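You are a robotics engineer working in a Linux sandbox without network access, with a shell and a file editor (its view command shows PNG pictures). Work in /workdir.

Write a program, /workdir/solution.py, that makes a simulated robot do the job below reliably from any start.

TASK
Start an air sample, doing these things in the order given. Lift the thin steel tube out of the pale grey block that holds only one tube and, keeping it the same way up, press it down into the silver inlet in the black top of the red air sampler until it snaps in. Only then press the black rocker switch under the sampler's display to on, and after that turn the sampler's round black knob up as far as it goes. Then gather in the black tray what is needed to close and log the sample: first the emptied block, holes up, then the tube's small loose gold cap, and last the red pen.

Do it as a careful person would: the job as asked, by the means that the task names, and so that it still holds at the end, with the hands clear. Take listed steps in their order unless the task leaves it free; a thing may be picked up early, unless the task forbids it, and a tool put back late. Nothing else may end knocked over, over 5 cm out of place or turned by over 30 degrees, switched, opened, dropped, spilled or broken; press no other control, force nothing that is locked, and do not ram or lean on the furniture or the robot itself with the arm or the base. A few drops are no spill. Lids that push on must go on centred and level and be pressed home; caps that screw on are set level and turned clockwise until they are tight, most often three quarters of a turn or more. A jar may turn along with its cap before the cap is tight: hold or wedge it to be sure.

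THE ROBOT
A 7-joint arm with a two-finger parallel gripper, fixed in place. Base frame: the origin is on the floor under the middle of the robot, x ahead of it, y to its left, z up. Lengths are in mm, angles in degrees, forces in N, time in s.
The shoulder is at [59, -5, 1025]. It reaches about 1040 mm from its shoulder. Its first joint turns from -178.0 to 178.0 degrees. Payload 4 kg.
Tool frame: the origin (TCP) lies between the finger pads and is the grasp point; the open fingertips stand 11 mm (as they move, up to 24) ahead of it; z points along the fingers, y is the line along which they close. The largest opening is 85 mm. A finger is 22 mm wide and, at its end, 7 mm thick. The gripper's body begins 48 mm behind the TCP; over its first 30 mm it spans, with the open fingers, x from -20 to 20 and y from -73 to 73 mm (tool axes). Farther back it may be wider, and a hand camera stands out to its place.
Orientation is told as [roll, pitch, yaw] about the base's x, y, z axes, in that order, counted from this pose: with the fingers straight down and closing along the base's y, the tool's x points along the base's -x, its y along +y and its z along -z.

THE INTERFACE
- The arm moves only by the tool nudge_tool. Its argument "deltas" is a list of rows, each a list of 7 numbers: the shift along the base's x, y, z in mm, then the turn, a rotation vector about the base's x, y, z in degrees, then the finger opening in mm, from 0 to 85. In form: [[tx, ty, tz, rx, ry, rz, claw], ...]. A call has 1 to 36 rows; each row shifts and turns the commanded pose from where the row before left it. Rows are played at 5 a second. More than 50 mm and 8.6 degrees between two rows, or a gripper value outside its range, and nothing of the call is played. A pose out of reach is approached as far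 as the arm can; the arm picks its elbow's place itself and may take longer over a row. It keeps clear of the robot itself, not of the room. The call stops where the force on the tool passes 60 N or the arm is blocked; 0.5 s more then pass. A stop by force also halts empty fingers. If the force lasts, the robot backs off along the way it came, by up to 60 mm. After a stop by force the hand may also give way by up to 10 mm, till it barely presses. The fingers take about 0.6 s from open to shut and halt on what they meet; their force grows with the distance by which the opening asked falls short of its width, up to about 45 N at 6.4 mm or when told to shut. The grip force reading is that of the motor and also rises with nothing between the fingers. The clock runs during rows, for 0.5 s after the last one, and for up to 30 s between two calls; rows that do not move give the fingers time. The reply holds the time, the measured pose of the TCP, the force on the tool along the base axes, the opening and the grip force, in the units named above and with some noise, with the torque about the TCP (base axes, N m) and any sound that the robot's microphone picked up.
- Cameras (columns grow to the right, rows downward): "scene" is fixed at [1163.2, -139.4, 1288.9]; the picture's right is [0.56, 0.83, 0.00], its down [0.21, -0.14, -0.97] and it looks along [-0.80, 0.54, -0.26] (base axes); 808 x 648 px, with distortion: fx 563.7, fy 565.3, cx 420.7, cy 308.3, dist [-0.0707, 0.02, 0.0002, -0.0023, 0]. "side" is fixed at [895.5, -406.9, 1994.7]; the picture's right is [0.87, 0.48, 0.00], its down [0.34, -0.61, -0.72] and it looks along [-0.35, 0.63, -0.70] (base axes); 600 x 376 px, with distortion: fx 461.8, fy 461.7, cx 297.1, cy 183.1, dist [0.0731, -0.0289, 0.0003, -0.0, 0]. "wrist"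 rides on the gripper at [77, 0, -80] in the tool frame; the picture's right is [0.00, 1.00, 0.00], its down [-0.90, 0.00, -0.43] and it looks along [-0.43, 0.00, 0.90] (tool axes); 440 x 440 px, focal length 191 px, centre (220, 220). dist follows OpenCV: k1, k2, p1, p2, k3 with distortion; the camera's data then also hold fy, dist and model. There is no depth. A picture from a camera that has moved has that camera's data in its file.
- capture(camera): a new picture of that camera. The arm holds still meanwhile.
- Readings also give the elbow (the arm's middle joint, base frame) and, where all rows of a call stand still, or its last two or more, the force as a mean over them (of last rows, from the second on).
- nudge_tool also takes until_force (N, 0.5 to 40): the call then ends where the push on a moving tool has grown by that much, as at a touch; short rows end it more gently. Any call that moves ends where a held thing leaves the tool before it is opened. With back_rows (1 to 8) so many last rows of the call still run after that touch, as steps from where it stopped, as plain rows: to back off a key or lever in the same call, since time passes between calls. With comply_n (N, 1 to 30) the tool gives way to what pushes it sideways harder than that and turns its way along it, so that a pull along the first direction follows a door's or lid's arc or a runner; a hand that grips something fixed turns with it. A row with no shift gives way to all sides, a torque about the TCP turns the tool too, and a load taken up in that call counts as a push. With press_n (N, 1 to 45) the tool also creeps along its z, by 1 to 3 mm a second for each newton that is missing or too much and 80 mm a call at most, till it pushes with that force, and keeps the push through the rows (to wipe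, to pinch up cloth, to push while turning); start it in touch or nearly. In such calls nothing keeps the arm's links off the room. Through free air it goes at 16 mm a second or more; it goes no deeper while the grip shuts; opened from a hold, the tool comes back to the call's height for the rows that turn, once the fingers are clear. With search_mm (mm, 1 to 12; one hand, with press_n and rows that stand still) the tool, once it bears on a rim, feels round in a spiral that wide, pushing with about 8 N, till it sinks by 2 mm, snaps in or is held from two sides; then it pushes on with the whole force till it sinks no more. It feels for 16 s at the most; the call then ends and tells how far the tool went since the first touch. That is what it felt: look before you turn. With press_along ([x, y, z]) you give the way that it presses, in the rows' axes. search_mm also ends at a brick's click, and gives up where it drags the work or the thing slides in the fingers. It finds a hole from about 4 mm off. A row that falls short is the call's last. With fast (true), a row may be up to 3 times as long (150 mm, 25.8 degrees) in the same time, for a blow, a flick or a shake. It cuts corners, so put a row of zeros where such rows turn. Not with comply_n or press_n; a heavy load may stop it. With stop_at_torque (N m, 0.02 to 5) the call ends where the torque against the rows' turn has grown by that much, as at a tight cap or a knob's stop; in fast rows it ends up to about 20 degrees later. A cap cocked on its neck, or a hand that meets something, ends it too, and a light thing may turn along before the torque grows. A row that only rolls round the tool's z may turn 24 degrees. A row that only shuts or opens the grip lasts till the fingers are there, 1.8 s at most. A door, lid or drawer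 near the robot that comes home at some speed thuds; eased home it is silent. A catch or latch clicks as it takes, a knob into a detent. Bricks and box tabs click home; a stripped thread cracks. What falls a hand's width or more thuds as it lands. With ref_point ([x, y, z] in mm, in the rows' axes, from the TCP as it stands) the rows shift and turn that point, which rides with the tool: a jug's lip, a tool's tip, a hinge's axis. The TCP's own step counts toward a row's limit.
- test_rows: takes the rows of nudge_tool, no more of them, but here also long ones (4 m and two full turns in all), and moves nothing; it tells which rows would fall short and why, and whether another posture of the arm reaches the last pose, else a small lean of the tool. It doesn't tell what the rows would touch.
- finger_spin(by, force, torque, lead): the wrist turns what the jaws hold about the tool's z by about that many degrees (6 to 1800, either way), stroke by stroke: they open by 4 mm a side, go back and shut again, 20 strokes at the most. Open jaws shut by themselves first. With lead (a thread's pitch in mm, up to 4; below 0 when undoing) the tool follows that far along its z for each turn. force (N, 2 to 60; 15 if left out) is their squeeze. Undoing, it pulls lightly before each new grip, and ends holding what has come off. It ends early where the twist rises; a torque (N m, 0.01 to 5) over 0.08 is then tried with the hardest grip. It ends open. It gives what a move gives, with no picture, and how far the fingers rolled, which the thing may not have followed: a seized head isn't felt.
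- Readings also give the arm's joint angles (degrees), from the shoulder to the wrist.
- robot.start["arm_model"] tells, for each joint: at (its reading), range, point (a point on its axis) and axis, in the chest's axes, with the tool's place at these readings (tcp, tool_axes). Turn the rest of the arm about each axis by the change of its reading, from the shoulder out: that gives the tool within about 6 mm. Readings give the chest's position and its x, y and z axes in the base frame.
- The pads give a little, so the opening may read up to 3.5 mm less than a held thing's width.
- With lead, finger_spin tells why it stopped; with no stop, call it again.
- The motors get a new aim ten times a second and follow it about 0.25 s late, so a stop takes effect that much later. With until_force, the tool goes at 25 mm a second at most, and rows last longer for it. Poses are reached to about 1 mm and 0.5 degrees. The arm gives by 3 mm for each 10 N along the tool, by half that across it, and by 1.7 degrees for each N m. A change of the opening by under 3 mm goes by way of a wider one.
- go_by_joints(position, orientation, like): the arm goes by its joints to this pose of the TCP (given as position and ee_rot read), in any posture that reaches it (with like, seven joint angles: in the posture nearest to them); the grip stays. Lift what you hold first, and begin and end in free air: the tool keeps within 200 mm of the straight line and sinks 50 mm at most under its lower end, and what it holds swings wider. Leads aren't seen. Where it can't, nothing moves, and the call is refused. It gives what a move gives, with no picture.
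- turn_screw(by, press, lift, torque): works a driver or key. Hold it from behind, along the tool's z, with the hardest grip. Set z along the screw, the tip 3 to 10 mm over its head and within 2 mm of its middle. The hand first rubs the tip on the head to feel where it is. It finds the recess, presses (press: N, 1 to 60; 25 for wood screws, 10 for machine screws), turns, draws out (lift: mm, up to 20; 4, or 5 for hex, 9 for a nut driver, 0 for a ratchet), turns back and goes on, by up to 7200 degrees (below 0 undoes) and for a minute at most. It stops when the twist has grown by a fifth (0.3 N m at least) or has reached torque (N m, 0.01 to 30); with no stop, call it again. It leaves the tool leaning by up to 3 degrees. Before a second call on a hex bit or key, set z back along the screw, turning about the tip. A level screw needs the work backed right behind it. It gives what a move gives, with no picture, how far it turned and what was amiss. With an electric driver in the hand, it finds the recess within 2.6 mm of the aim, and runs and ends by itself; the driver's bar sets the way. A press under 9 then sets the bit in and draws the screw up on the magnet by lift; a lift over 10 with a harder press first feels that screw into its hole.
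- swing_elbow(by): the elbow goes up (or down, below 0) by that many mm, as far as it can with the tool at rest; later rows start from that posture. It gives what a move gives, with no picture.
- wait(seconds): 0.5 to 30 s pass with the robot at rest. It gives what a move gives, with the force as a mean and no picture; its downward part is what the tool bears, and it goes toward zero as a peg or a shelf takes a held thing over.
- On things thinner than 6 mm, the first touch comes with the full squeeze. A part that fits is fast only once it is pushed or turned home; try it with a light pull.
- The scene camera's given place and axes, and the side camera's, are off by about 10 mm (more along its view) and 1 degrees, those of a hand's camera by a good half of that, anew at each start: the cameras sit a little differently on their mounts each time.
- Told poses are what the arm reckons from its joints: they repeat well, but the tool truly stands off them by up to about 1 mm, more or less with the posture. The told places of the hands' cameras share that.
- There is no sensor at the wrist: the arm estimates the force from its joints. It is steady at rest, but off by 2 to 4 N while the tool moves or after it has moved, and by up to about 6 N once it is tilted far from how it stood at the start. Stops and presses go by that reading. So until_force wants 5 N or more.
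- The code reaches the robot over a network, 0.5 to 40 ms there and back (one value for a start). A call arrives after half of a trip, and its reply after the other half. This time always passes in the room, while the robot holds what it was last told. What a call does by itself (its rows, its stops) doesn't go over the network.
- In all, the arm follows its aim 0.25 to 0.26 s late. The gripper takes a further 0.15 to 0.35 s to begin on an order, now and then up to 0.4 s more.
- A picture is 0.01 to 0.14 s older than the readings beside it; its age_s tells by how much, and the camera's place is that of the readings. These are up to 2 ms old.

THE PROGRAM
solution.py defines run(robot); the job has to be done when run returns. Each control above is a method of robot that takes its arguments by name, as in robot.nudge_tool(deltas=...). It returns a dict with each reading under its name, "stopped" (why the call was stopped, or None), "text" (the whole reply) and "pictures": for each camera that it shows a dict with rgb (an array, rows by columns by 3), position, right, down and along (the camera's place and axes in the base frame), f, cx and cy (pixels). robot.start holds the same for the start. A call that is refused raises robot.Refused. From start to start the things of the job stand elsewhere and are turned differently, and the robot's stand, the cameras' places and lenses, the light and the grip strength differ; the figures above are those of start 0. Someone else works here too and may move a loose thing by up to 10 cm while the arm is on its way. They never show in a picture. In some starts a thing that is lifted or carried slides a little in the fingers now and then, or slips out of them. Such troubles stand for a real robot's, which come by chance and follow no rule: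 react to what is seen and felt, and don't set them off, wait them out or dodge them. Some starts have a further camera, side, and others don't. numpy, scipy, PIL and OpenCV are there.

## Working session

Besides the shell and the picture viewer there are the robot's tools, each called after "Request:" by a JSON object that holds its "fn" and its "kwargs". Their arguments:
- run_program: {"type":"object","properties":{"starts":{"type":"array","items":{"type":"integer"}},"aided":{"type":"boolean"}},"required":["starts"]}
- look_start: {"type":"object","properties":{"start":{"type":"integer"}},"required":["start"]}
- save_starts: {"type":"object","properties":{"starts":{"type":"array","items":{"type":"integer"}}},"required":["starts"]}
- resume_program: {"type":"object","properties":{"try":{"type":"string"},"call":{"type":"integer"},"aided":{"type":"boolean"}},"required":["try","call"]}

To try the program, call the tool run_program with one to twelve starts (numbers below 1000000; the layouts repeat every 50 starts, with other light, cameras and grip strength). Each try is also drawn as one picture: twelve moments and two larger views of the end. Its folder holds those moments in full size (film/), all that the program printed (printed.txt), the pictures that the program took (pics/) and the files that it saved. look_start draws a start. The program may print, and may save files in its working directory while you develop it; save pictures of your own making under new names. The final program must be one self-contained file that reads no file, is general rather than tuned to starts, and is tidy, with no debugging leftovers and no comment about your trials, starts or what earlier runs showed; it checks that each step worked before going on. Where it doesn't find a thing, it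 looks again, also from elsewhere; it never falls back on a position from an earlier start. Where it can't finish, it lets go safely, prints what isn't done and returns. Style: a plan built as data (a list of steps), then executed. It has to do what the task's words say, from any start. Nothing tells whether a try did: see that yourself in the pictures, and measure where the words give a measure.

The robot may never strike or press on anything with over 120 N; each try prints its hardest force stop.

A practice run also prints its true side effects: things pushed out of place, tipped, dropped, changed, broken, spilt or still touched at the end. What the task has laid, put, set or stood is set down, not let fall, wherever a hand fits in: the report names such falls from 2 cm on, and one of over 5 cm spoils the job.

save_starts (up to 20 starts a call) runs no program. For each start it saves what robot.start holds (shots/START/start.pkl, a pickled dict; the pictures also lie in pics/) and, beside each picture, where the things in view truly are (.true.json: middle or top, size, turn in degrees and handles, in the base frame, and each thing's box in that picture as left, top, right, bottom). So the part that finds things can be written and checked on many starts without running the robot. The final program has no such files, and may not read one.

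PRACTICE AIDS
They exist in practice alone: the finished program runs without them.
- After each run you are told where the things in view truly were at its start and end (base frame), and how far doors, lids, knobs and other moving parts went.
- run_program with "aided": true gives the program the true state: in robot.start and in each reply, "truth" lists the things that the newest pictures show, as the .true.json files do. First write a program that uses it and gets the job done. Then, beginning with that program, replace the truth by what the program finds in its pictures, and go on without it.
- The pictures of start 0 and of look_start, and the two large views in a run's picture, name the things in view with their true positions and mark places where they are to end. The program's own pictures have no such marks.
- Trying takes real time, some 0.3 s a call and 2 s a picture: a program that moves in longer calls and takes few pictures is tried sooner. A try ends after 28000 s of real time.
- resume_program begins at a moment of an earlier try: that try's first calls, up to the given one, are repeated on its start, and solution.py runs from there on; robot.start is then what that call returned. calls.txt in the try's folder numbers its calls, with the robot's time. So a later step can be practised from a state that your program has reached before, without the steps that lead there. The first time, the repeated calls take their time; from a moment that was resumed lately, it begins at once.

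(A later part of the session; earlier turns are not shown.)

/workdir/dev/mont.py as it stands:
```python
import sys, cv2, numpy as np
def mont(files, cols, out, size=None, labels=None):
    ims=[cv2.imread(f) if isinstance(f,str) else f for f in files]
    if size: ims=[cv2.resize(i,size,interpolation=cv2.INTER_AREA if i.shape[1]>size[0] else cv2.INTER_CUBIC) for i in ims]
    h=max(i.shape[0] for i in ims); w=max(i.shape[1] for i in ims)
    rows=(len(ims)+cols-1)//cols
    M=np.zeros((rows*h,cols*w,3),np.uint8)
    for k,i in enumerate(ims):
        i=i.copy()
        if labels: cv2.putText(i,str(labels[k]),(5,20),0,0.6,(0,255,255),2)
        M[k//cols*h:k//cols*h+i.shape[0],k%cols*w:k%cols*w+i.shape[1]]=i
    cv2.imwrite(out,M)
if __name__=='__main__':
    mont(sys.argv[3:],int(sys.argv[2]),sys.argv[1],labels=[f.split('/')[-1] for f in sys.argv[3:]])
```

Request:
{"fn": "run_program", "kwargs": {"starts": [0], "aided": true}}

```text
start 0: the program ran to its end; ended at 44 s after 38 calls; force stops 0; side effects: sampler knob was not taken as far as it goes; picture: runs/004_start0/film.png
truly, at the start (base frame, mm): air sampler middle [541.0, 667.0, 1025.0], turned -21.0 degrees; sampler switch middle [461.0, 600.0, 1026.0], turned to -11.0 degrees (shut -11.0, open 11.0); flow knob middle [544.0, 565.0, 1026.0], turned to -0.0 degrees (shut 0.0, open 180.0); tube block middle [307.0, 624.0, 867.0], turned -103.0 degrees; black tray top [587.0, 211.0, 854.0], turned -56.0 degrees; tube cap middle [297.0, 481.0, 858.0], turned -45.0 degrees; pen middle [364.0, 320.0, 857.0], turned 51.0 degrees; black tray middle [587.0, 211.0, 877.0], turned -56.0 degrees
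truly, at the end (base frame, mm): air sampler middle [541.0, 667.0, 1025.0], turned -21.0 degrees; sampler switch middle [461.0, 600.0, 1026.0], turned to -11.0 degrees (shut -11.0, open 11.0); flow knob middle [544.0, 565.0, 1026.0], turned to -0.0 degrees (shut 0.0, open 180.0); tube block middle [307.0, 624.0, 867.0], turned -103.0 degrees; black tray top [587.0, 211.0, 854.0], turned -56.0 degrees; tube cap middle [297.0, 481.0, 858.0], turned -45.0 degrees; pen middle [364.0, 320.0, 857.0], turned 51.0 degrees; sorbent tube middle [317.0, 665.0, 905.0], turned -103.0 degrees; petri dish middle [658.0, 389.0, 859.0], turned -45.0 degrees; ink pad middle [742.0, 558.0, 860.0], turned -45.0 degrees; black tray middle [587.0, 211.0, 877.0], turned -56.0 degrees
truly, parts that move: sampler switch turns from -11 (shut) to 11 (open) degrees: -11 at the start, -11 to -11 on the way, -11 at the end; flow knob turns from 0 (shut) to 180 (open) degrees: -0 at the start, -0 to -0 on the way, -0 at the end; lab balance tare button slides from 0 (shut) to 2 (open) mm: -0 at the start, -0 to -0 on the way, -0 at the end
e []
     ["joints allow a turn about the tool's z of: [210.0, -210.0]"]
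overblock t 25.4 p [306.8, 624.3, 980.1] rot [-0.3, 30.1, -111.6] F [0.1, -0.6, 1.6] T [-0.11, 0.13, -0.09] w 85.1 0.0 q [61.7, 33.7, -10.7, 80.9, 10.3, 35.9, -7.4] stop None []
     ["joints allow a turn about the tool's z of: [210.0, -220.0]"]
overblock t 28.0 p [266.1, 520.0, 939.2] rot [-0.2, 70.1, -112.1] F [2.1, -0.3, 2.5] T [-0.47, 0.16, 0.24] w 85.1 0.2 q [77.0, 37.7, 11.6, 140.6, 2.9, -68.0, -7.7] stop None []
     ["joints allow a turn about the tool's z of: [320.0, -320.0]"]
c t 32.1 p [296.6, 480.7, 1000.0] rot [0.0, 0.4, -116.1] F [0.1, 0.5, 0.7] T [-0.22, 0.0, -0.04] w 85.1 0.1 q [55.7, 33.7, -14.5, 69.7, 8.3, 77.3, -5.8] stop None []
     ["joints allow a turn about the tool's z of: [210.0, -210.0]"]
c t 33.3 p [297.3, 481.3, 890.1] rot [0.0, -0.1, -116.0] F [-0.3, 1.3, 1.1] T [-0.41, -0.08, -0.01] w 85.1 0.0 q [55.8, 39.7, -13.7, 80.2, 9.9, 61.4, -7.3] stop None []
     ["joints allow a turn about the tool's z of: [220.0, -220.0]"]
p t 35.0 p [363.2, 319.2, 949.5] rot [-0.1, -0.1, -116.5] F [0.1, 0.4, 1.0] T [-0.25, 0.22, 0.0] w 85.1 0.1 q [35.8, 24.2, -14.9, 95.4, 6.9, 61.4, 10.7] stop None []
     ["joints allow a turn about the tool's z of: [250.0, -220.0]"]
t t 37.0 p [587.4, 211.0, 1050.4] rot [-0.3, -0.1, -160.3] F [1.1, -0.9, 2.0] T [-0.06, 0.1, 0.04] w 85.1 0.1 q [20.8, 37.2, -1.5, 52.7, 0.6, 90.1, -2.3] stop None []
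     ["joints allow a turn about the tool's z of: [190.0, -200.0]"]
f t 39.5 p [448.6, 442.1, 1065.9] rot [1.0, 44.8, -110.6] F [0.8, -0.7, 2.7] T [-0.32, 0.08, 0.09] w 85.1 0.0 q [12.2, 18.5, -33.6, 101.4, -22.3, 23.8, 45.7] stop None []
     ["joints allow a turn about the tool's z of: [250.0, -210.0]"]
f t 41.1 p [526.2, 518.9, 1025.5] rot [-0.3, 73.5, -111.3] F [1.1, -1.8, 3.9] T [-0.67, 0.09, 0.08] w 85.1 0.1 q [-6.5, 62.1, -72.9, 106.1, -12.1, -21.0, 70.7] stop None []
     ["joints allow a turn about the tool's z of: [350.0, -340.0]"]
f t 42.3 p [442.8, 553.1, 1025.5] rot [0.0, 73.6, -111.1] F [1.3, -0.4, 2.6] T [-0.53, 0.2, 0.03] w 85.1 0.1 q [2.3, 58.6, -72.3, 114.5, -14.9, -35.7, 66.5] stop None []
     ["joints allow a turn about the tool's z of: [350.0, -350.0]"]
shut t 43.9 p [442.7, 553.4, 1025.5] rot [-0.2, 73.6, -111.2] F [2.0, -1.2, 2.7] T [-0.38, 0.28, 0.13] w 0.0 32.8 q [2.3, 58.6, -72.3, 114.4, -14.9, -35.6, 66.5] stop None []
     ['mean force: [1.88, -1.03, 2.56]', "joints allow a turn about the tool's z of: [350.0, -350.0]"]
```

```bash
cd /workdir && ls runs/004_start0 runs/004_start0/pics | head -30; head -22 runs/004_start0/printed.txt | cut -c1-330; cat > dev/showlog.py <<'E'
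import sys, pickle, cv2, numpy as np
sys.path.insert(0,'/workdir/dev')
from mont import mont
L=pickle.load(open(sys.argv[1]+'/log.pkl','rb'))
cols=int(sys.argv[2]); sz=int(sys.argv[3]); tags=sys.argv[4:]
sel=[(t,r['pictures'][c]['rgb'][...,::-1]) for t,c,r in L if (t in tags if tags else c=='wrist')]
mont([np.ascontiguousarray(i) for t,i in sel],cols,'/workdir/dev/a.png',(sz,sz) if sz else None,[t for t,i in sel])
E
python3 dev/showlog.py runs/004_start0 4 0
```

```text
runs/004_start0:
calls.txt
film
film.png
log.pkl
pics
printed.txt
solution.py

runs/004_start0/pics:
000_scene.json
000_scene.png
000_side.json
000_side.png
000_wrist.json
000_wrist.png
004_wrist.json
004_wrist.png
006_wrist.json
006_wrist.png
009_wrist.json
009_wrist.png
011_wrist.json
011_wrist.png
013_wrist.json
013_wrist.png
018_wrist.json
018_wrist.png
021_wrist.json
021_wrist.png
home t 9.4 p [459.9, -0.2, 1229.9] rot [-0.4, 29.9, 179.8] F [1.4, 0.3, 1.3] T [-0.12, 0.37, 0.03] w 85.1 0.1 q [2.1, -8.7, 2.2, 88.2, -0.1, 70.7, 0.2] stop None []
ov t 10.7 p [502.7, 78.2, 1299.5] rot [0.9, 55.1, -169.7] F [2.6, -1.1, 1.9] T [0.02, 0.23, 0.13] w 85.1 0.0 q [3.8, -15.8, -4.3, 97.1, -2.5, 43.6, 2.2] stop None []
     ["joints allow a turn about the tool's z of: [140.0, -230.0]"]
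ov t 12.8 p [378.6, 319.1, 1300.3] rot [-0.7, 54.8, -135.3] F [2.3, -0.3, 0.3] T [-0.2, 0.23, 0.3] w 85.1 0.1 q [22.8, -15.9, -13.2, 96.3, -14.5, 45.2, 12.7] stop None []
     ["joints allow a turn about the tool's z of: [160.0, -230.0]"]
ov t 14.8 p [137.2, 443.0, 1301.5] rot [0.7, 54.9, -99.6] F [2.3, -0.8, 1.6] T [-0.16, 0.16, 0.26] w 85.1 0.1 q [43.9, -17.3, -22.1, 96.1, -21.5, 46.7, 18.7] stop None []
     ["joints allow a turn about the tool's z of: [0.0, -220.0]"]
dict_keys(['stopped', 'text', 'taken', 'truth', 'pictures', 'arm']) taken
over t 17.8 p [540.6, 666.9, 1299.9] rot [-0.7, 75.4, -126.0] F [1.1, -2.2, 1.5] T [-0.35, 0.08, 0.16] w 85.1 0.1 q [51.8, 29.8, -3.7, 62.5, 3.9, 12.3, -2.3] stop None []
     ["joints allow a turn about the tool's z of: [220.0, -220.0]"]
over t 18.7 p [541.3, 667.0, 1239.1] rot [-0.5, 75.1, -126.4] F [1.2, -2.1, 4.5] T [-0.67, 0.19, 0.3] w 85.1 0.1 q [53.8, 30.9, -0.6, 71.3, 4.1, 2.7, -4.0] stop None []
     ["joints allow a turn about the tool's z of: [240.0, -240.0]"]
back t 22.5 p [243.0, 465.5, 1249.1] rot [-0.2, 45.1, -111.7] F [2.0, 0.1, 1.7] T [-0.25, 0.28, 0.26] w 85.1 0.1 q [52.3, -4.2, -14.3, 89.8, -2.9, 49.2, 2.4] stop None []
     ["joints allow a turn about the tool's z of: [180.0, -170.0]"]
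overblock t 24.4 p [307.2, 624.5, 1030.6] rot [0.3, 29.8, -111.3] F [-0.1, -1.7, 1.8] T [-0.15, 0.12, -0.2] w 85.1 0.1 q [61.8, 31.5, -11.2, 74.9, 9.6, 44.6, -6.4] stop None []
     ["joints allow a turn about the tool's z of: [210.0, -210.0]"]
overblock t 25.4 p [306.8, 624.3, 980.1] rot [-0.3, 30.1, -111.6] F [0.1, -0.6, 1.6] T [-0.11, 0.13, -0.09] w 85.1 0.0 q [61.7, 33.7, -10.7, 80.9, 10.3, 35.9, -7.4] stop None []
     ["joints allow a turn about the tool's z of: [210.0, -220.0]"]
overblock t 28.0 p [266.1, 520.0, 939.2] rot [-0.2, 70.1, -112.1] F [2.1, -0.3, 2.5] T [-0.47, 0.16, 0.24] w 85.1 0.2 q [77.0, 37.7, 11.6, 140.6, 2.9, -68.0, -7.7] stop None []
     ["joints allow a turn about the tool's z of: [320.0, -320.0]"]
c t 32.1 p [296.6, 480.7, 1000.0] rot [0.0, 0.4, -116.1] F [0.1, 0.5, 0.7] T [-0.22, 0.0, -0.04] w 85.1 0.1 q [55.7, 33.7, -14.5, 69.7, 8.3, 77.3, -5.8] stop None []
     ["joints allow a turn about the tool's z of: [210.0, -210.0]"]
```

View /workdir/dev/a.png

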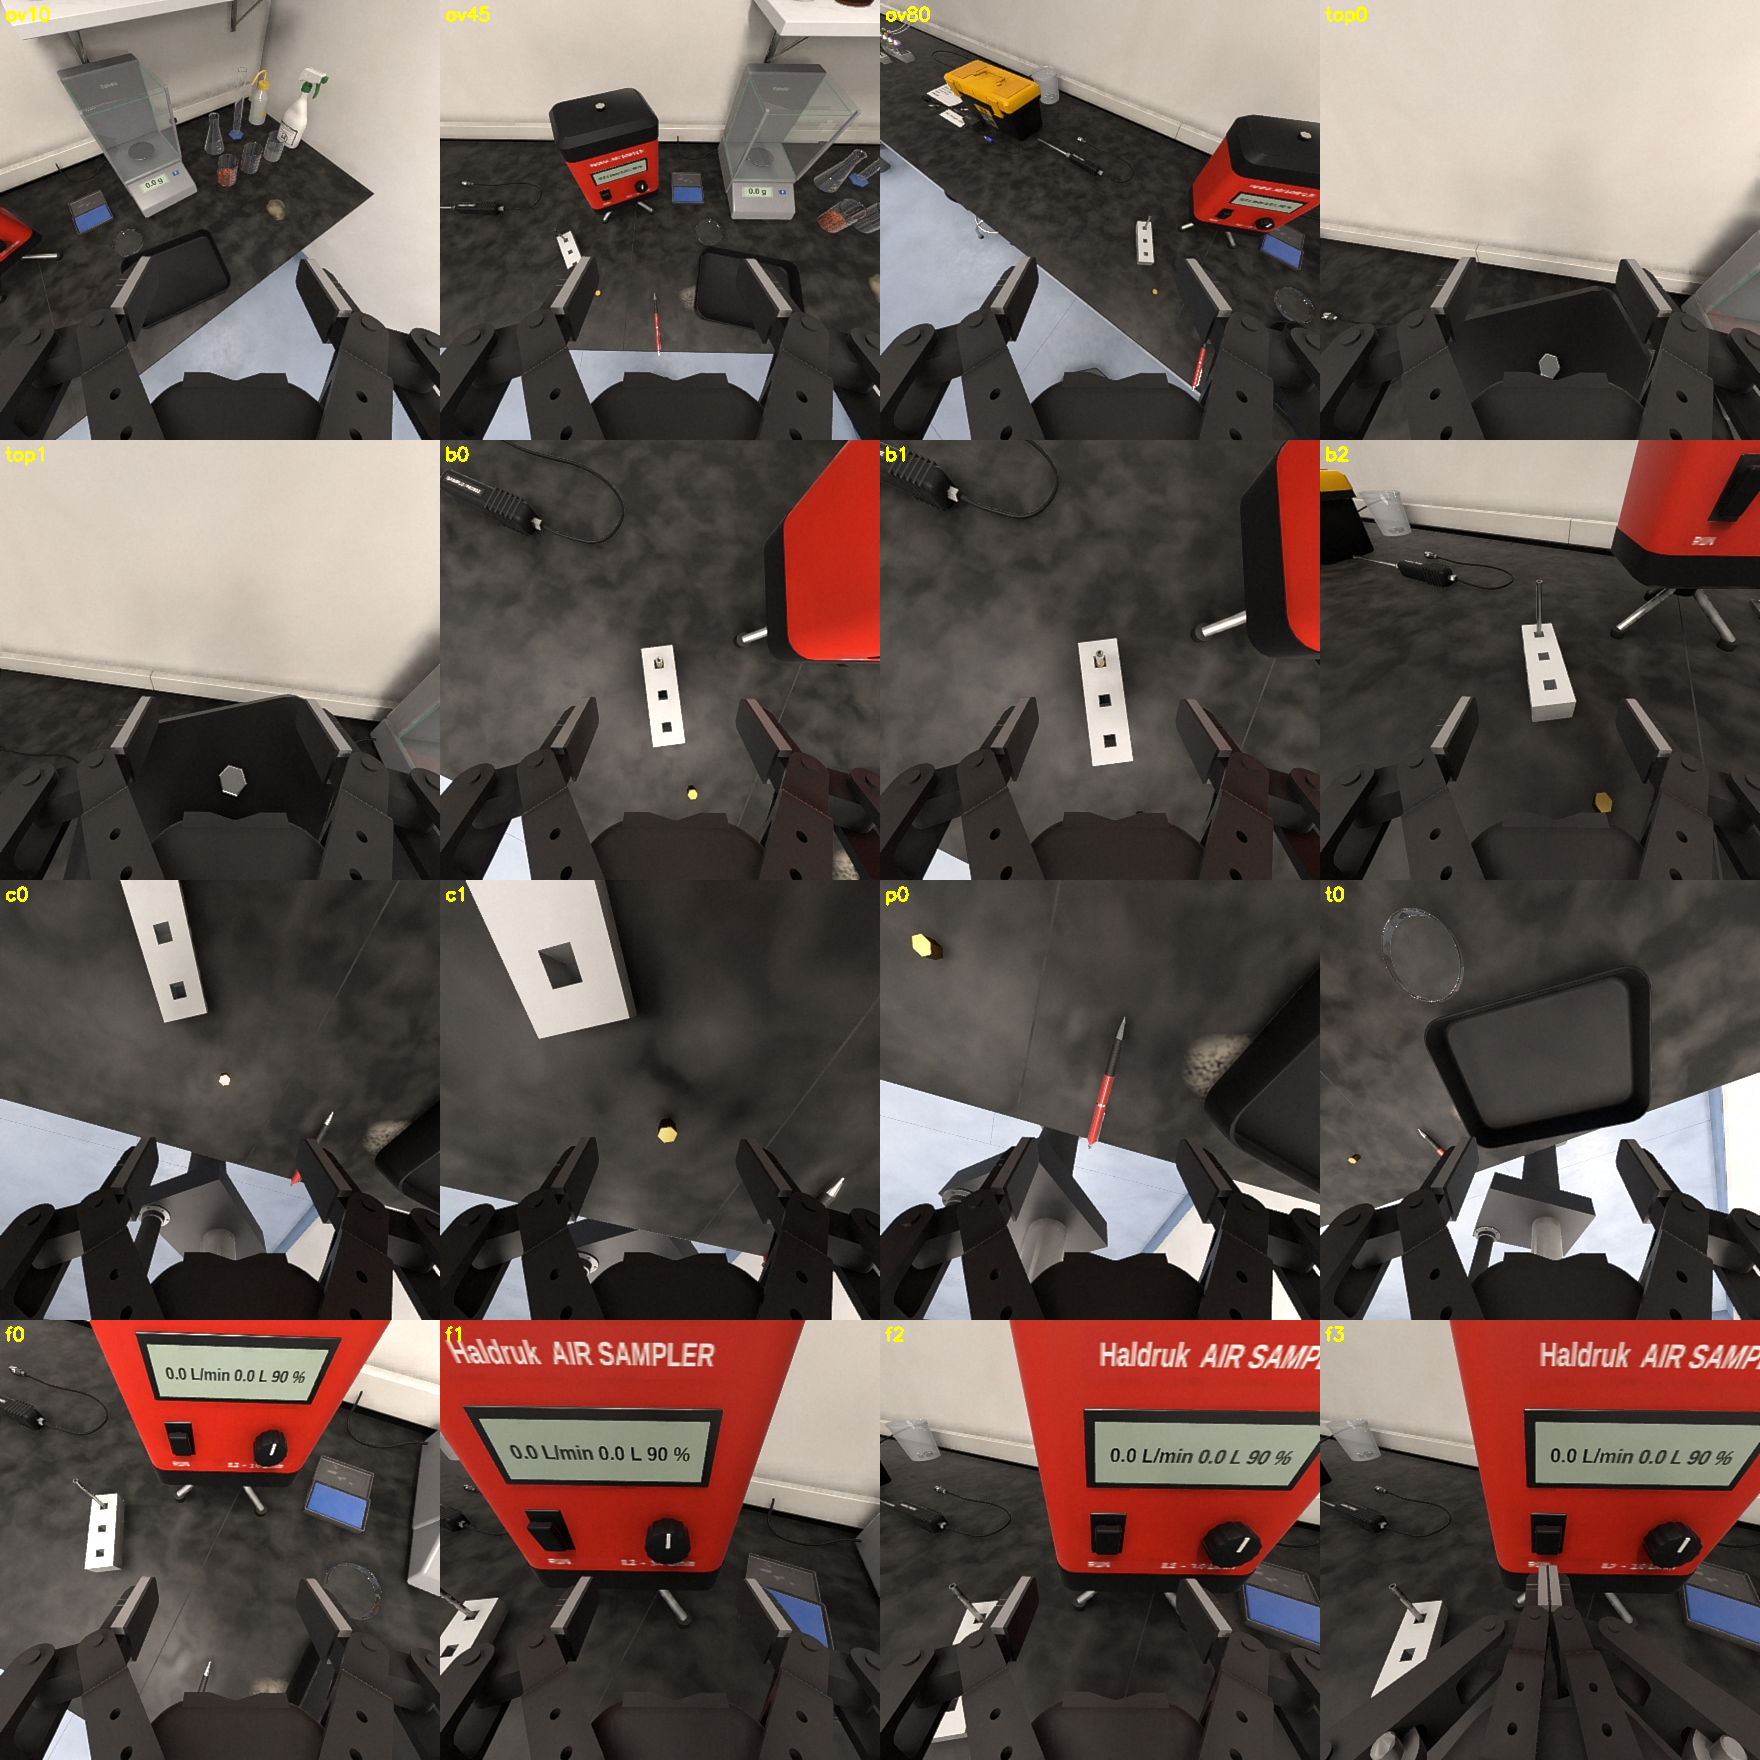

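```bash
cd /workdir && cat > dev/crop.py <<'E'
import sys, pickle, cv2, numpy as np
sys.path.insert(0,'/workdir/dev')
from mont import mont
L=pickle.load(open(sys.argv[1]+'/log.pkl','rb'))
D={t:r['pictures'][c]['rgb'][...,::-1] for t,c,r in L}
ims=[];lab=[]
for a in sys.argv[3:]:
    t,x,y,r=a.split(','); x,y,r=int(x),int(y),int(r)
    im=np.pad(D[t],((r,r),(r,r),(0,0)))[y:y+2*r,x:x+2*r]
    ims.append(cv2.resize((255*(im/255.)**0.7).astype(np.uint8),(400,400),interpolation=cv2.INTER_CUBIC)); lab.append(t)
mont(ims,int(sys.argv[2]),'/workdir/dev/a.png',None,lab)
E
python3 dev/crop.py runs/004_start0 4 top1,232,340,30 b1,220,222,30 b2,220,175,45 f2,110,215,40 f1,228,220,40 f2,350,222,45 f3,60,285,40 f3,228,270,60
python3 -c "
import pickle
L=pickle.load(open('runs/004_start0/log.pkl','rb'))
seen=set()
for t,c,r in L:
    for x in r['truth']:
        k=x['name']+str('top' in x)
        if k not in seen: seen.add(k); print(x)
"
```

```text
{'name': 'air sampler', 'centre': [541.0, 667.0, 1025.0], 'size': [198.0, 169.0, 346.0], 'yaw': -21.0, 'tilt': 0, 'foot_top_z': [852.0, 1198.0]}
{'name': 'sampler switch', 'centre': [461.0, 600.0, 1026.0], 'moves': 'turns', 'axis': [-0.93, 0.36, 0.0], 'pivot': [462.0, 602.0, 1026.0], 'now': -11.0, 'shut_open': [-11.0, 11.0]}
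{'name': 'flow knob', 'centre': [544.0, 565.0, 1026.0], 'handles': [[544.0, 564.0, 1026.0]], 'moves': 'turns', 'axis': [0.36, 0.93, 0.0], 'pivot': [547.0, 573.0, 1026.0], 'now': -0.0, 'shut_open': [0.0, 180.0]}
{'name': 'tube block', 'centre': [307.0, 624.0, 867.0], 'size': [130.0, 42.0, 30.0], 'yaw': -103.0, 'tilt': 0, 'foot_top_z': [852.0, 882.0]}
{'name': 'black tray', 'top': [587.0, 211.0, 854.0], 'size': [220.0, 150.0], 'yaw': -56.0}
{'name': 'tube cap', 'centre': [297.0, 481.0, 858.0], 'size': [13.0, 11.0, 12.0], 'yaw': -45.0, 'tilt': 0, 'foot_top_z': [852.0, 864.0]}
{'name': 'pen', 'centre': [364.0, 320.0, 857.0], 'size': [142.0, 12.0, 10.0], 'yaw': 51.0, 'tilt': 0, 'foot_top_z': [852.0, 862.0]}
{'name': 'sorbent tube', 'centre': [317.0, 665.0, 905.0], 'size': [11.0, 10.0, 95.0], 'yaw': -103.0, 'tilt': 0, 'foot_top_z': [858.0, 953.0]}
{'name': 'ink pad', 'centre': [742.0, 558.0, 860.0], 'size': [110.0, 144.0, 16.0], 'yaw': -45.0, 'tilt': 0, 'foot_top_z': [852.0, 868.0]}
{'name': 'probe line', 'centre': [287.0, 974.0, 857.0], 'corners': [[191.0, 1110.0, 860.0], [191.0, 1110.0, 860.0], [252.0, 897.0, 864.0], [345.0, 904.0, 855.0]], 'top_z': 869.0}
{'name': 'sampling probe', 'centre': [110.0, 1035.0, 869.0], 'size': [332.0, 34.0, 35.0], 'yaw': -45.0, 'tilt': 0, 'foot_top_z': [852.0, 887.0]}
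{'name': 'petri dish', 'centre': [658.0, 389.0, 859.0], 'size': [88.0, 88.0, 14.0], 'yaw': -45.0, 'tilt': 0, 'foot_top_z': [852.0, 866.0]}
{'name': 'black tray', 'centre': [587.0, 211.0, 877.0], 'size': [260.0, 190.0, 50.0], 'yaw': -56.0, 'tilt': 0, 'foot_top_z': [852.0, 902.0]}
{'name': 'lab balance tare button', 'centre': [913.0, 305.0, 913.0], 'handles': [[913.0, 305.0, 914.0]], 'moves': 'slides', 'axis': [0.27, 0.27, -0.93], 'now': -0.0, 'shut_open': [0.0, 2.0]}
{'name': 'beaker of silica gel', 'centre': [969.0, 134.0, 899.0], 'size': [75.0, 71.0, 95.0], 'yaw': -45.0, 'tilt': 0, 'foot_top_z': [852.0, 947.0]}
{'name': 'balance pan', 'centre': [956.0, 432.0, 945.0], 'size': [90.0, 90.0, 16.0], 'yaw': -45.0, 'tilt': 0, 'foot_top_z': [937.0, 953.0]}
{'name': 'balance cord', 'centre': [885.0, 660.0, 870.0], 'corners': [[882.0, 741.0, 902.0], [854.0, 709.0, 868.0], [955.0, 586.0, 881.0], [955.0, 586.0, 881.0]], 'top_z': 902.0}
```

View /workdir/dev/a.png

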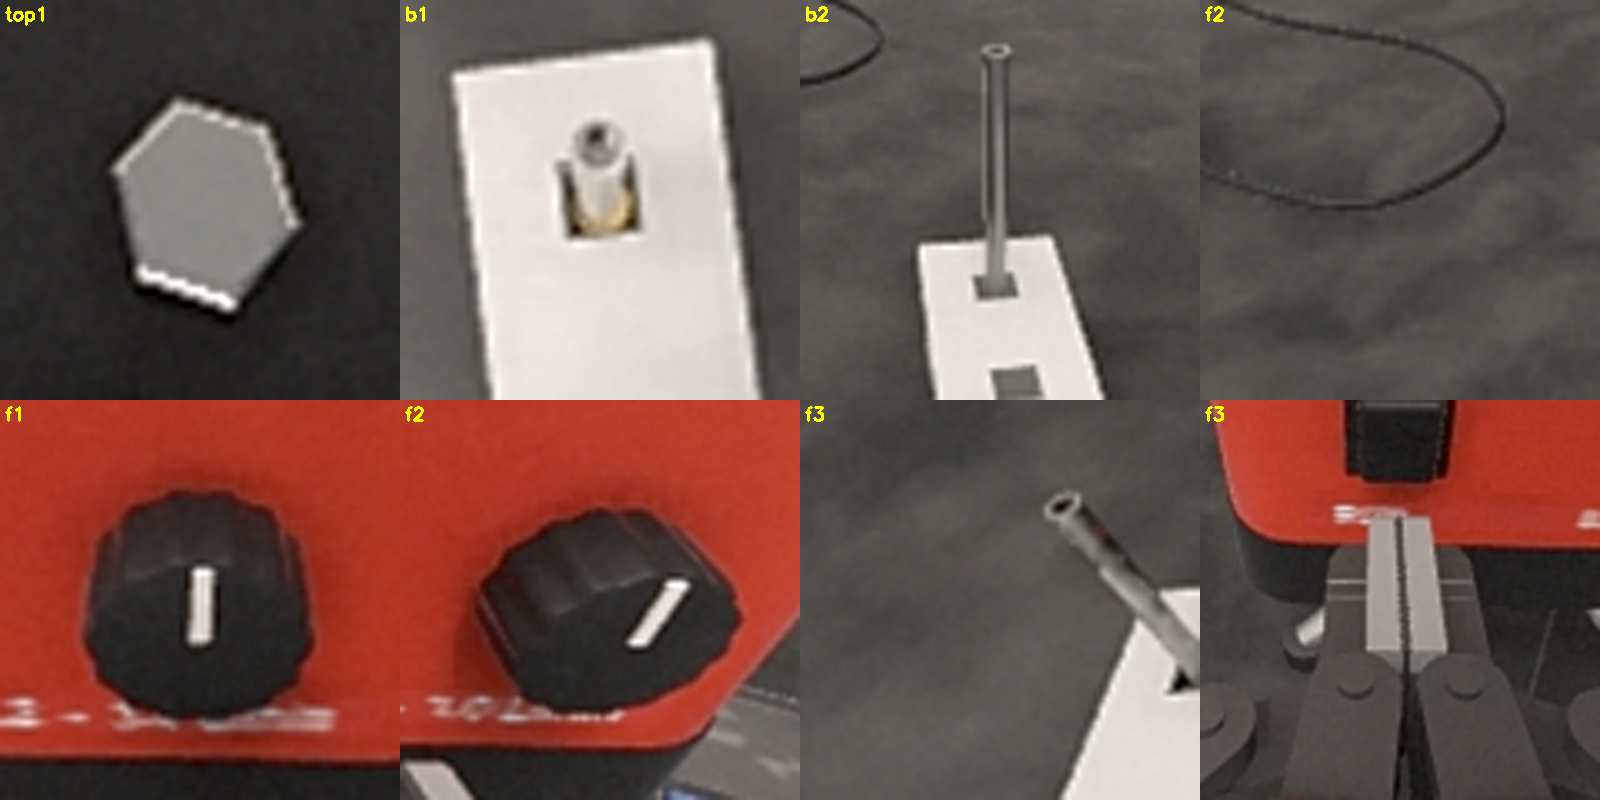

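```bash
cd /workdir && python3 -c "
import sys,cv2,numpy as np; sys.path.insert(0,'dev')
from mont import mont
ids=[0,1,3,7,12,22,25,32,38,39]
ims=[cv2.resize(cv2.imread(f'shots/{i}/pics/000_wrist.png')[235:365,40:400],None,fx=2.3,fy=2.3,interpolation=cv2.INTER_CUBIC) for i in ids]
mont(ims,2,'dev/a.png',None,ids)
"
```

```text
(no output)
```

View /workdir/dev/a.png

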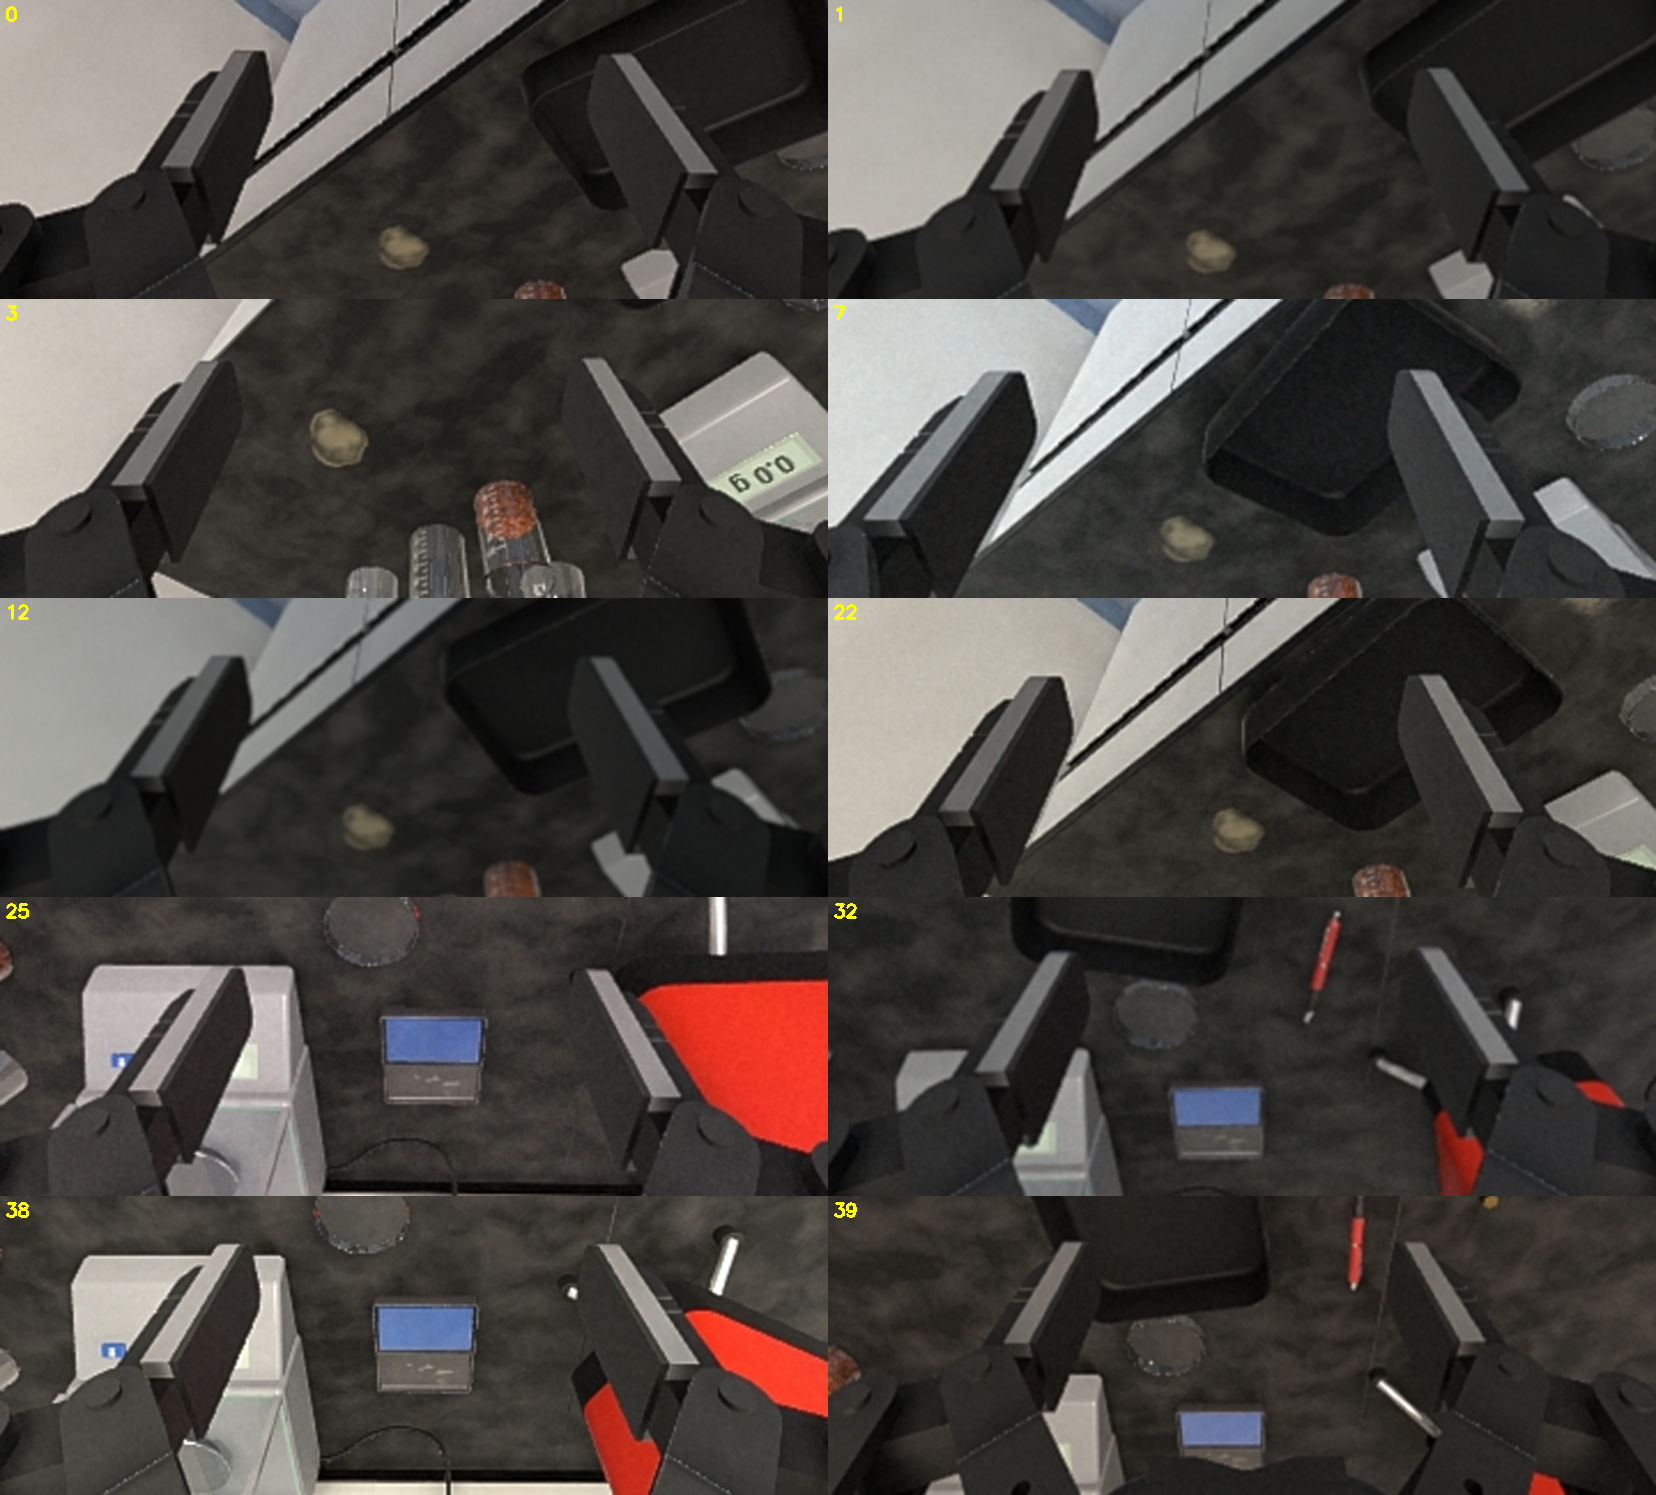

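```bash
cd /workdir && cat > dev/ba.py <<'E'
import numpy as np, cv2, pickle, sys, time
from scipy.spatial.transform import Rotation as Rot
from scipy.optimize import least_squares
np.set_printoptions(precision=2,suppress=True,linewidth=150)
def load(run): return pickle.load(open(run+'/log.pkl','rb'))
def campose(pic,m):
    A=np.column_stack([pic['right'],pic['down'],pic['along']]); U,_,V=np.linalg.svd(A); A=U@V
    return pic['position']+A@m[:3], A@Rot.from_rotvec(m[3:],degrees=True).as_matrix()
def proj(pic,m,P):
    o,A=campose(pic,m); c=(np.asarray(P,float)-o)@A; return c[...,:2]/c[...,2:]*pic['f']+[pic['cx'],pic['cy']]
def rays(pic,m,uv):
    o,A=campose(pic,m); uv=np.atleast_2d(uv); d=np.column_stack([(uv-[pic['cx'],pic['cy']])/pic['f'],np.ones(len(uv))])@A.T
    return o,d/np.linalg.norm(d,axis=1)[:,None]
MASK=np.full((440,440),255,np.uint8)
cv2.fillPoly(MASK,[np.array([[0,300],[60,295],[125,240],[175,240],[175,355],[265,355],[270,240],[320,240],[385,295],[440,300],[440,440],[0,440]])],0)
def feats(pic):
    g=cv2.cvtColor(pic['rgb'],cv2.COLOR_RGB2GRAY); g=(255*(g/255.)**0.6).astype(np.uint8)
    k,d=cv2.SIFT_create(1500,contrastThreshold=0.01,enable_precise_upscale=True).detectAndCompute(g,MASK)
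    return np.array([x.pt for x in k])+OFF,d
OFF=0.5
def epi(pa,pb,m,ua,ub):
    oa,da=rays(pa,m,ua); ob,db=rays(pb,m,ub); b=ob-oa; b/=np.linalg.norm(b)
    na=np.cross(b,da); nb=np.cross(b,db)
    return np.sum(na*db,1)/np.sqrt(np.sum(na*na,1)+np.sum(nb*nb,1))*pa['f']
def calib(pics,verbose=True):
    F=[feats(p) for p in pics]; M=[]
    for i in range(len(pics)):
        for j in range(i):
            if np.linalg.norm(pics[i]['position']-pics[j]['position'])<30: continue
            mm=cv2.BFMatcher().knnMatch(F[i][1],F[j][1],k=2); mm=[a for a,b in mm if a.distance<0.75*b.distance]
            if len(mm)<8: continue
            ua=F[i][0][[a.queryIdx for a in mm]]; ub=F[j][0][[a.trainIdx for a in mm]]
            ok=np.abs(epi(pics[i],pics[j],np.zeros(6),ua,ub))<8
            if ok.sum()>=8: M.append((i,j,ua[ok],ub[ok]))
    def res(m): return np.concatenate([epi(pics[i],pics[j],m,a,b) for i,j,a,b in M])
    m=np.zeros(6)
    for s in (2,0.7,0.3): 
        r=least_squares(res,m,loss='cauchy',f_scale=s); m=r.x
    if verbose: print(len(M),len(r.fun),np.median(np.abs(r.fun)),m,np.sqrt(np.diag(np.linalg.inv(r.jac.T@r.jac)))*0.3)
    return m
def tri(obs,m):
    A=np.zeros((3,3)); b=np.zeros(3)
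    for pic,uv in obs:
        o,d=rays(pic,m,uv); d=d[0]; Q=np.eye(3)-np.outer(d,d); A+=Q; b+=Q@o
    P=np.linalg.solve(A,b); return P,[np.round(proj(p,m,P)-uv,1) for p,uv in obs]
if __name__=='__main__':
    L=load(sys.argv[1]); D={t:r['pictures'][c] for t,c,r in L if c=='wrist'}
    t=time.time(); m=calib([p for k,p in D.items() if k!='f3']); print(time.time()-t)
    calib([D[k] for k in ('ov10','ov45','ov80')])
    calib([D[k] for k in ('ov10','ov45','ov80','b0','b1','b2')])
    calib([D[k] for k in ('ov45','ov80','b0','b1','b2','f0','f1','f2')])
    np.save('dev/m0.npy',m)
E
python3 dev/ba.py runs/004_start0
```

```text
30 1002 0.2463176274706927 [-2.9  -1.01 -1.43 -0.13  0.08 -0.71] [0.49 0.55 0.25 0.02 0.02 0.03]
1.1163811683654785
3 187 0.14801300827498065 [  6.72 337.37  84.87  -0.12   1.29   1.51] [ 7.72 46.46 33.92  0.14  1.36  2.41]
11 456 0.20728854835405247 [-3.36 -6.49  0.09 -0.42  0.07 -0.78] [1.4  1.74 1.31 0.07 0.04 0.11]
21 809 0.22672398515833125 [-3.76 -0.82 -1.46 -0.13  0.09 -0.7 ] [0.57 0.58 0.27 0.03 0.02 0.03]
```

```bash
cd /workdir && cat > dev/t.py <<'E'
import sys; sys.path.insert(0,'dev')
from ba import *
L=load('runs/004_start0'); D={t:r['pictures'][c] for t,c,r in L if c=='wrist'}; m=np.load('dev/m0.npy')
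def blob(t,x,y,r,th):
    g=D[t]['rgb'].astype(float).mean(2)[y-r:y+r,x-r:x+r]; k=g>th; yy,xx=np.nonzero(k); return np.array([xx.mean()+x-r+.5,yy.mean()+y-r+.5]),k.sum()
obs=[]
for a in [('top1',233,340,22,70),('top0',229,365,16,80),('ov45',160,105,8,100),('ov80',424,135,10,100)]:
    uv,n=blob(*a); print(a,uv,n); obs.append((D[a[0]],uv))
P,e=tri(obs,m); print('inlet',P,e)
c,s=np.cos(np.radians(-21)),np.sin(np.radians(-21)); Rl=np.array([[c,-s,0],[s,c,0],[0,0,1]]); C=np.array([541,667,852])
print((P-C)@Rl)
def quad(t):
    im=D[t]['rgb'].astype(float); k=((im[...,1]>im[...,0]*0.99)&(im[...,1]>im[...,2]*1.05)&(im[...,1]>100)).astype(np.uint8)
    cs,_=cv2.findContours(k,cv2.RETR_EXTERNAL,cv2.CHAIN_APPROX_NONE); c=max(cs,key=cv2.contourArea)
    q=cv2.approxPolyDP(cv2.convexHull(c),4,True)[:,0]+.5; ctr=q.mean(0)
    return q[np.argsort(np.arctan2(*(q-ctr).T[::-1]))]
Q={t:quad(t) for t in ('ov45','f0','f1')}; print(Q)
for i in range(4):
    P,e=tri([(D[t],q[i]) for t,q in Q.items()],m); print('disp',(P-C)@Rl,e)
P,e=tri([(D['f1'],np.array([228.3,228.5])),(D['f2'],np.array([358,232.5])),(D['f0'],np.array([272,132.5]))],m); print('knob ctr',(P-C)@Rl,e)
P,e=tri([(D['b1'],np.array([219.7,213.5])),(D['b2'],np.array([219,141.3])),(D['f3'],np.array([72.5,266.3]))],m); print('tube top',P,e)
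# pads
pic=D['f2']; arm=[r for t,c,r in L if t=='f2'][0]['arm']
R0=np.diag([-1.,1,-1]); R=Rot.from_euler('xyz',arm['ee_rot'],degrees=True).as_matrix()@R0; p=np.array(arm['position'])
o,A=campose(pic,np.zeros(6)); print('nominal',(o-p)@R,R.T@A)
for w,t,z in ((42.5,'f2',11),(0,'f3',24)):
    pts=np.array([[11,s*(w+dy),z+dz] for s in(-1,1) for dy,dz in ((0,0),(6.5,0),(6.5,-37.5),(0,-37.5))])
    uv=proj(D[t],m,pts@R.T+p); print(uv)
    im=cv2.resize(D[t]['rgb'][230:330,90:350,::-1],None,fx=6,fy=6,interpolation=cv2.INTER_CUBIC)
    for u in uv: cv2.circle(im,(int((u[0]-90)*6),int((u[1]-230)*6)),2,(0,255,0),-1)
    cv2.imwrite(f'dev/{t}.png',im)
cv2.imwrite('dev/a.png',np.vstack([cv2.imread('dev/f2.png'),cv2.imread('dev/f3.png')]))
E
python3 dev/t.py; python3 - <<'E'
import pickle, json, glob, numpy as np, os
K=[];W=[];H=[];WP=[]
for i in range(40):
    th={}
    for f in glob.glob(f'/workdir/shots/{i}/pics/*.true.json'):
        for t in json.load(open(f))['things']:
            if 'centre' in t: th[t['name']]=t
    s=th['air sampler']; a=np.radians(s['yaw']); R=np.array([[np.cos(a),-np.sin(a),0],[np.sin(a),np.cos(a),0],[0,0,1]]); C=np.array(s['centre'])
    K.append((th['flow knob']['centre']-C)@R); H.append((th['flow knob']['pivot']-C)@R); W.append((th['sampler switch']['centre']-C)@R); WP.append((th['sampler switch']['pivot']-C)@R)
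for x in (K,H,W,WP): print(np.mean(x,0).round(2),np.std(x,0).round(2))
E
```

```text
('top1', 233, 340, 22, 70) [232.58 340.44] 592
('top0', 229, 365, 16, 80) [229.1 366. ] 373
('ov45', 160, 105, 8, 100) [160.06 105.55] 39
('ov80', 424, 135, 10, 100) [426. 135.] 48
inlet [ 537.56  651.56 1199.48] [array([-0. , -0.6]), array([ 0.2, -0. ]), array([-0.3,  0.2]), array([0.3, 0.1])]
[  2.32 -15.65 347.48]
{'ov45': array([[385.5,  78.5],
       [413.5, 114.5],
       [341.5, 142.5],
       [328.5, 113.5]]), 'f0': array([[147.5,  24.5],
       [328.5,  30.5],
       [306.5,  80.5],
       [160.5,  76.5]]), 'f1': array([[ 39.5,  99.5],
       [269.5, 105.5],
       [260.5, 161.5],
       [ 71.5, 158.5]])}
disp [  91.64 -321.71  386.31] [array([-86.6, 120.6]), array([-170.1,   66.1]), array([117.8, 123.5])]
disp [  -8.56 -376.02  404.92] [array([-172.9,  163.2]), array([-111.4,   29.2]), array([-10.1,  98.3])]
disp [ -13.29 -378.4   428.43] [array([-102.4,  133.4]), array([-83.1,  13.1]), array([-0.4, 56.3])]
disp [  85.54 -308.16  387.96] [array([-40.6,  77.5]), array([-177.3,   42.4]), array([89.5, 77.1])]
knob ctr [  42.99 -101.63  177.32] [array([ 0.3, -1.2]), array([-0. , -1.1]), array([-0.4,  1.8])]
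tube top [319.58 665.09 953.87] [array([-0.4,  0.4]), array([0.3, 0.3]), array([ 0.1, -0.5])]
nominal [ 76.95  -0.02 -79.64] [[ 0.   -0.9  -0.43]
 [ 1.    0.   -0.  ]
 [ 0.   -0.43  0.9 ]]
[[151.43 256.19]
 [140.28 256.04]
 [105.09 311.43]
 [121.11 311.63]
 [297.17 258.09]
 [308.31 258.24]
 [346.3  314.51]
 [330.32 314.31]]
[[223.84 245.1 ]
 [213.76 244.97]
 [210.98 288.87]
 [224.88 289.05]
 [223.84 245.1 ]
 [233.93 245.23]
 [238.77 289.23]
 [224.88 289.05]]
[ 40.08 -94.13   1.  ] [0.61 0.38 0.  ]
[ 40.04 -85.4    1.  ] [0.52 0.39 0.  ]
[-49.95 -91.33   1.  ] [0.57 0.59 0.  ]
[-49.98 -89.45   1.  ] [0.59 0.54 0.  ]
```

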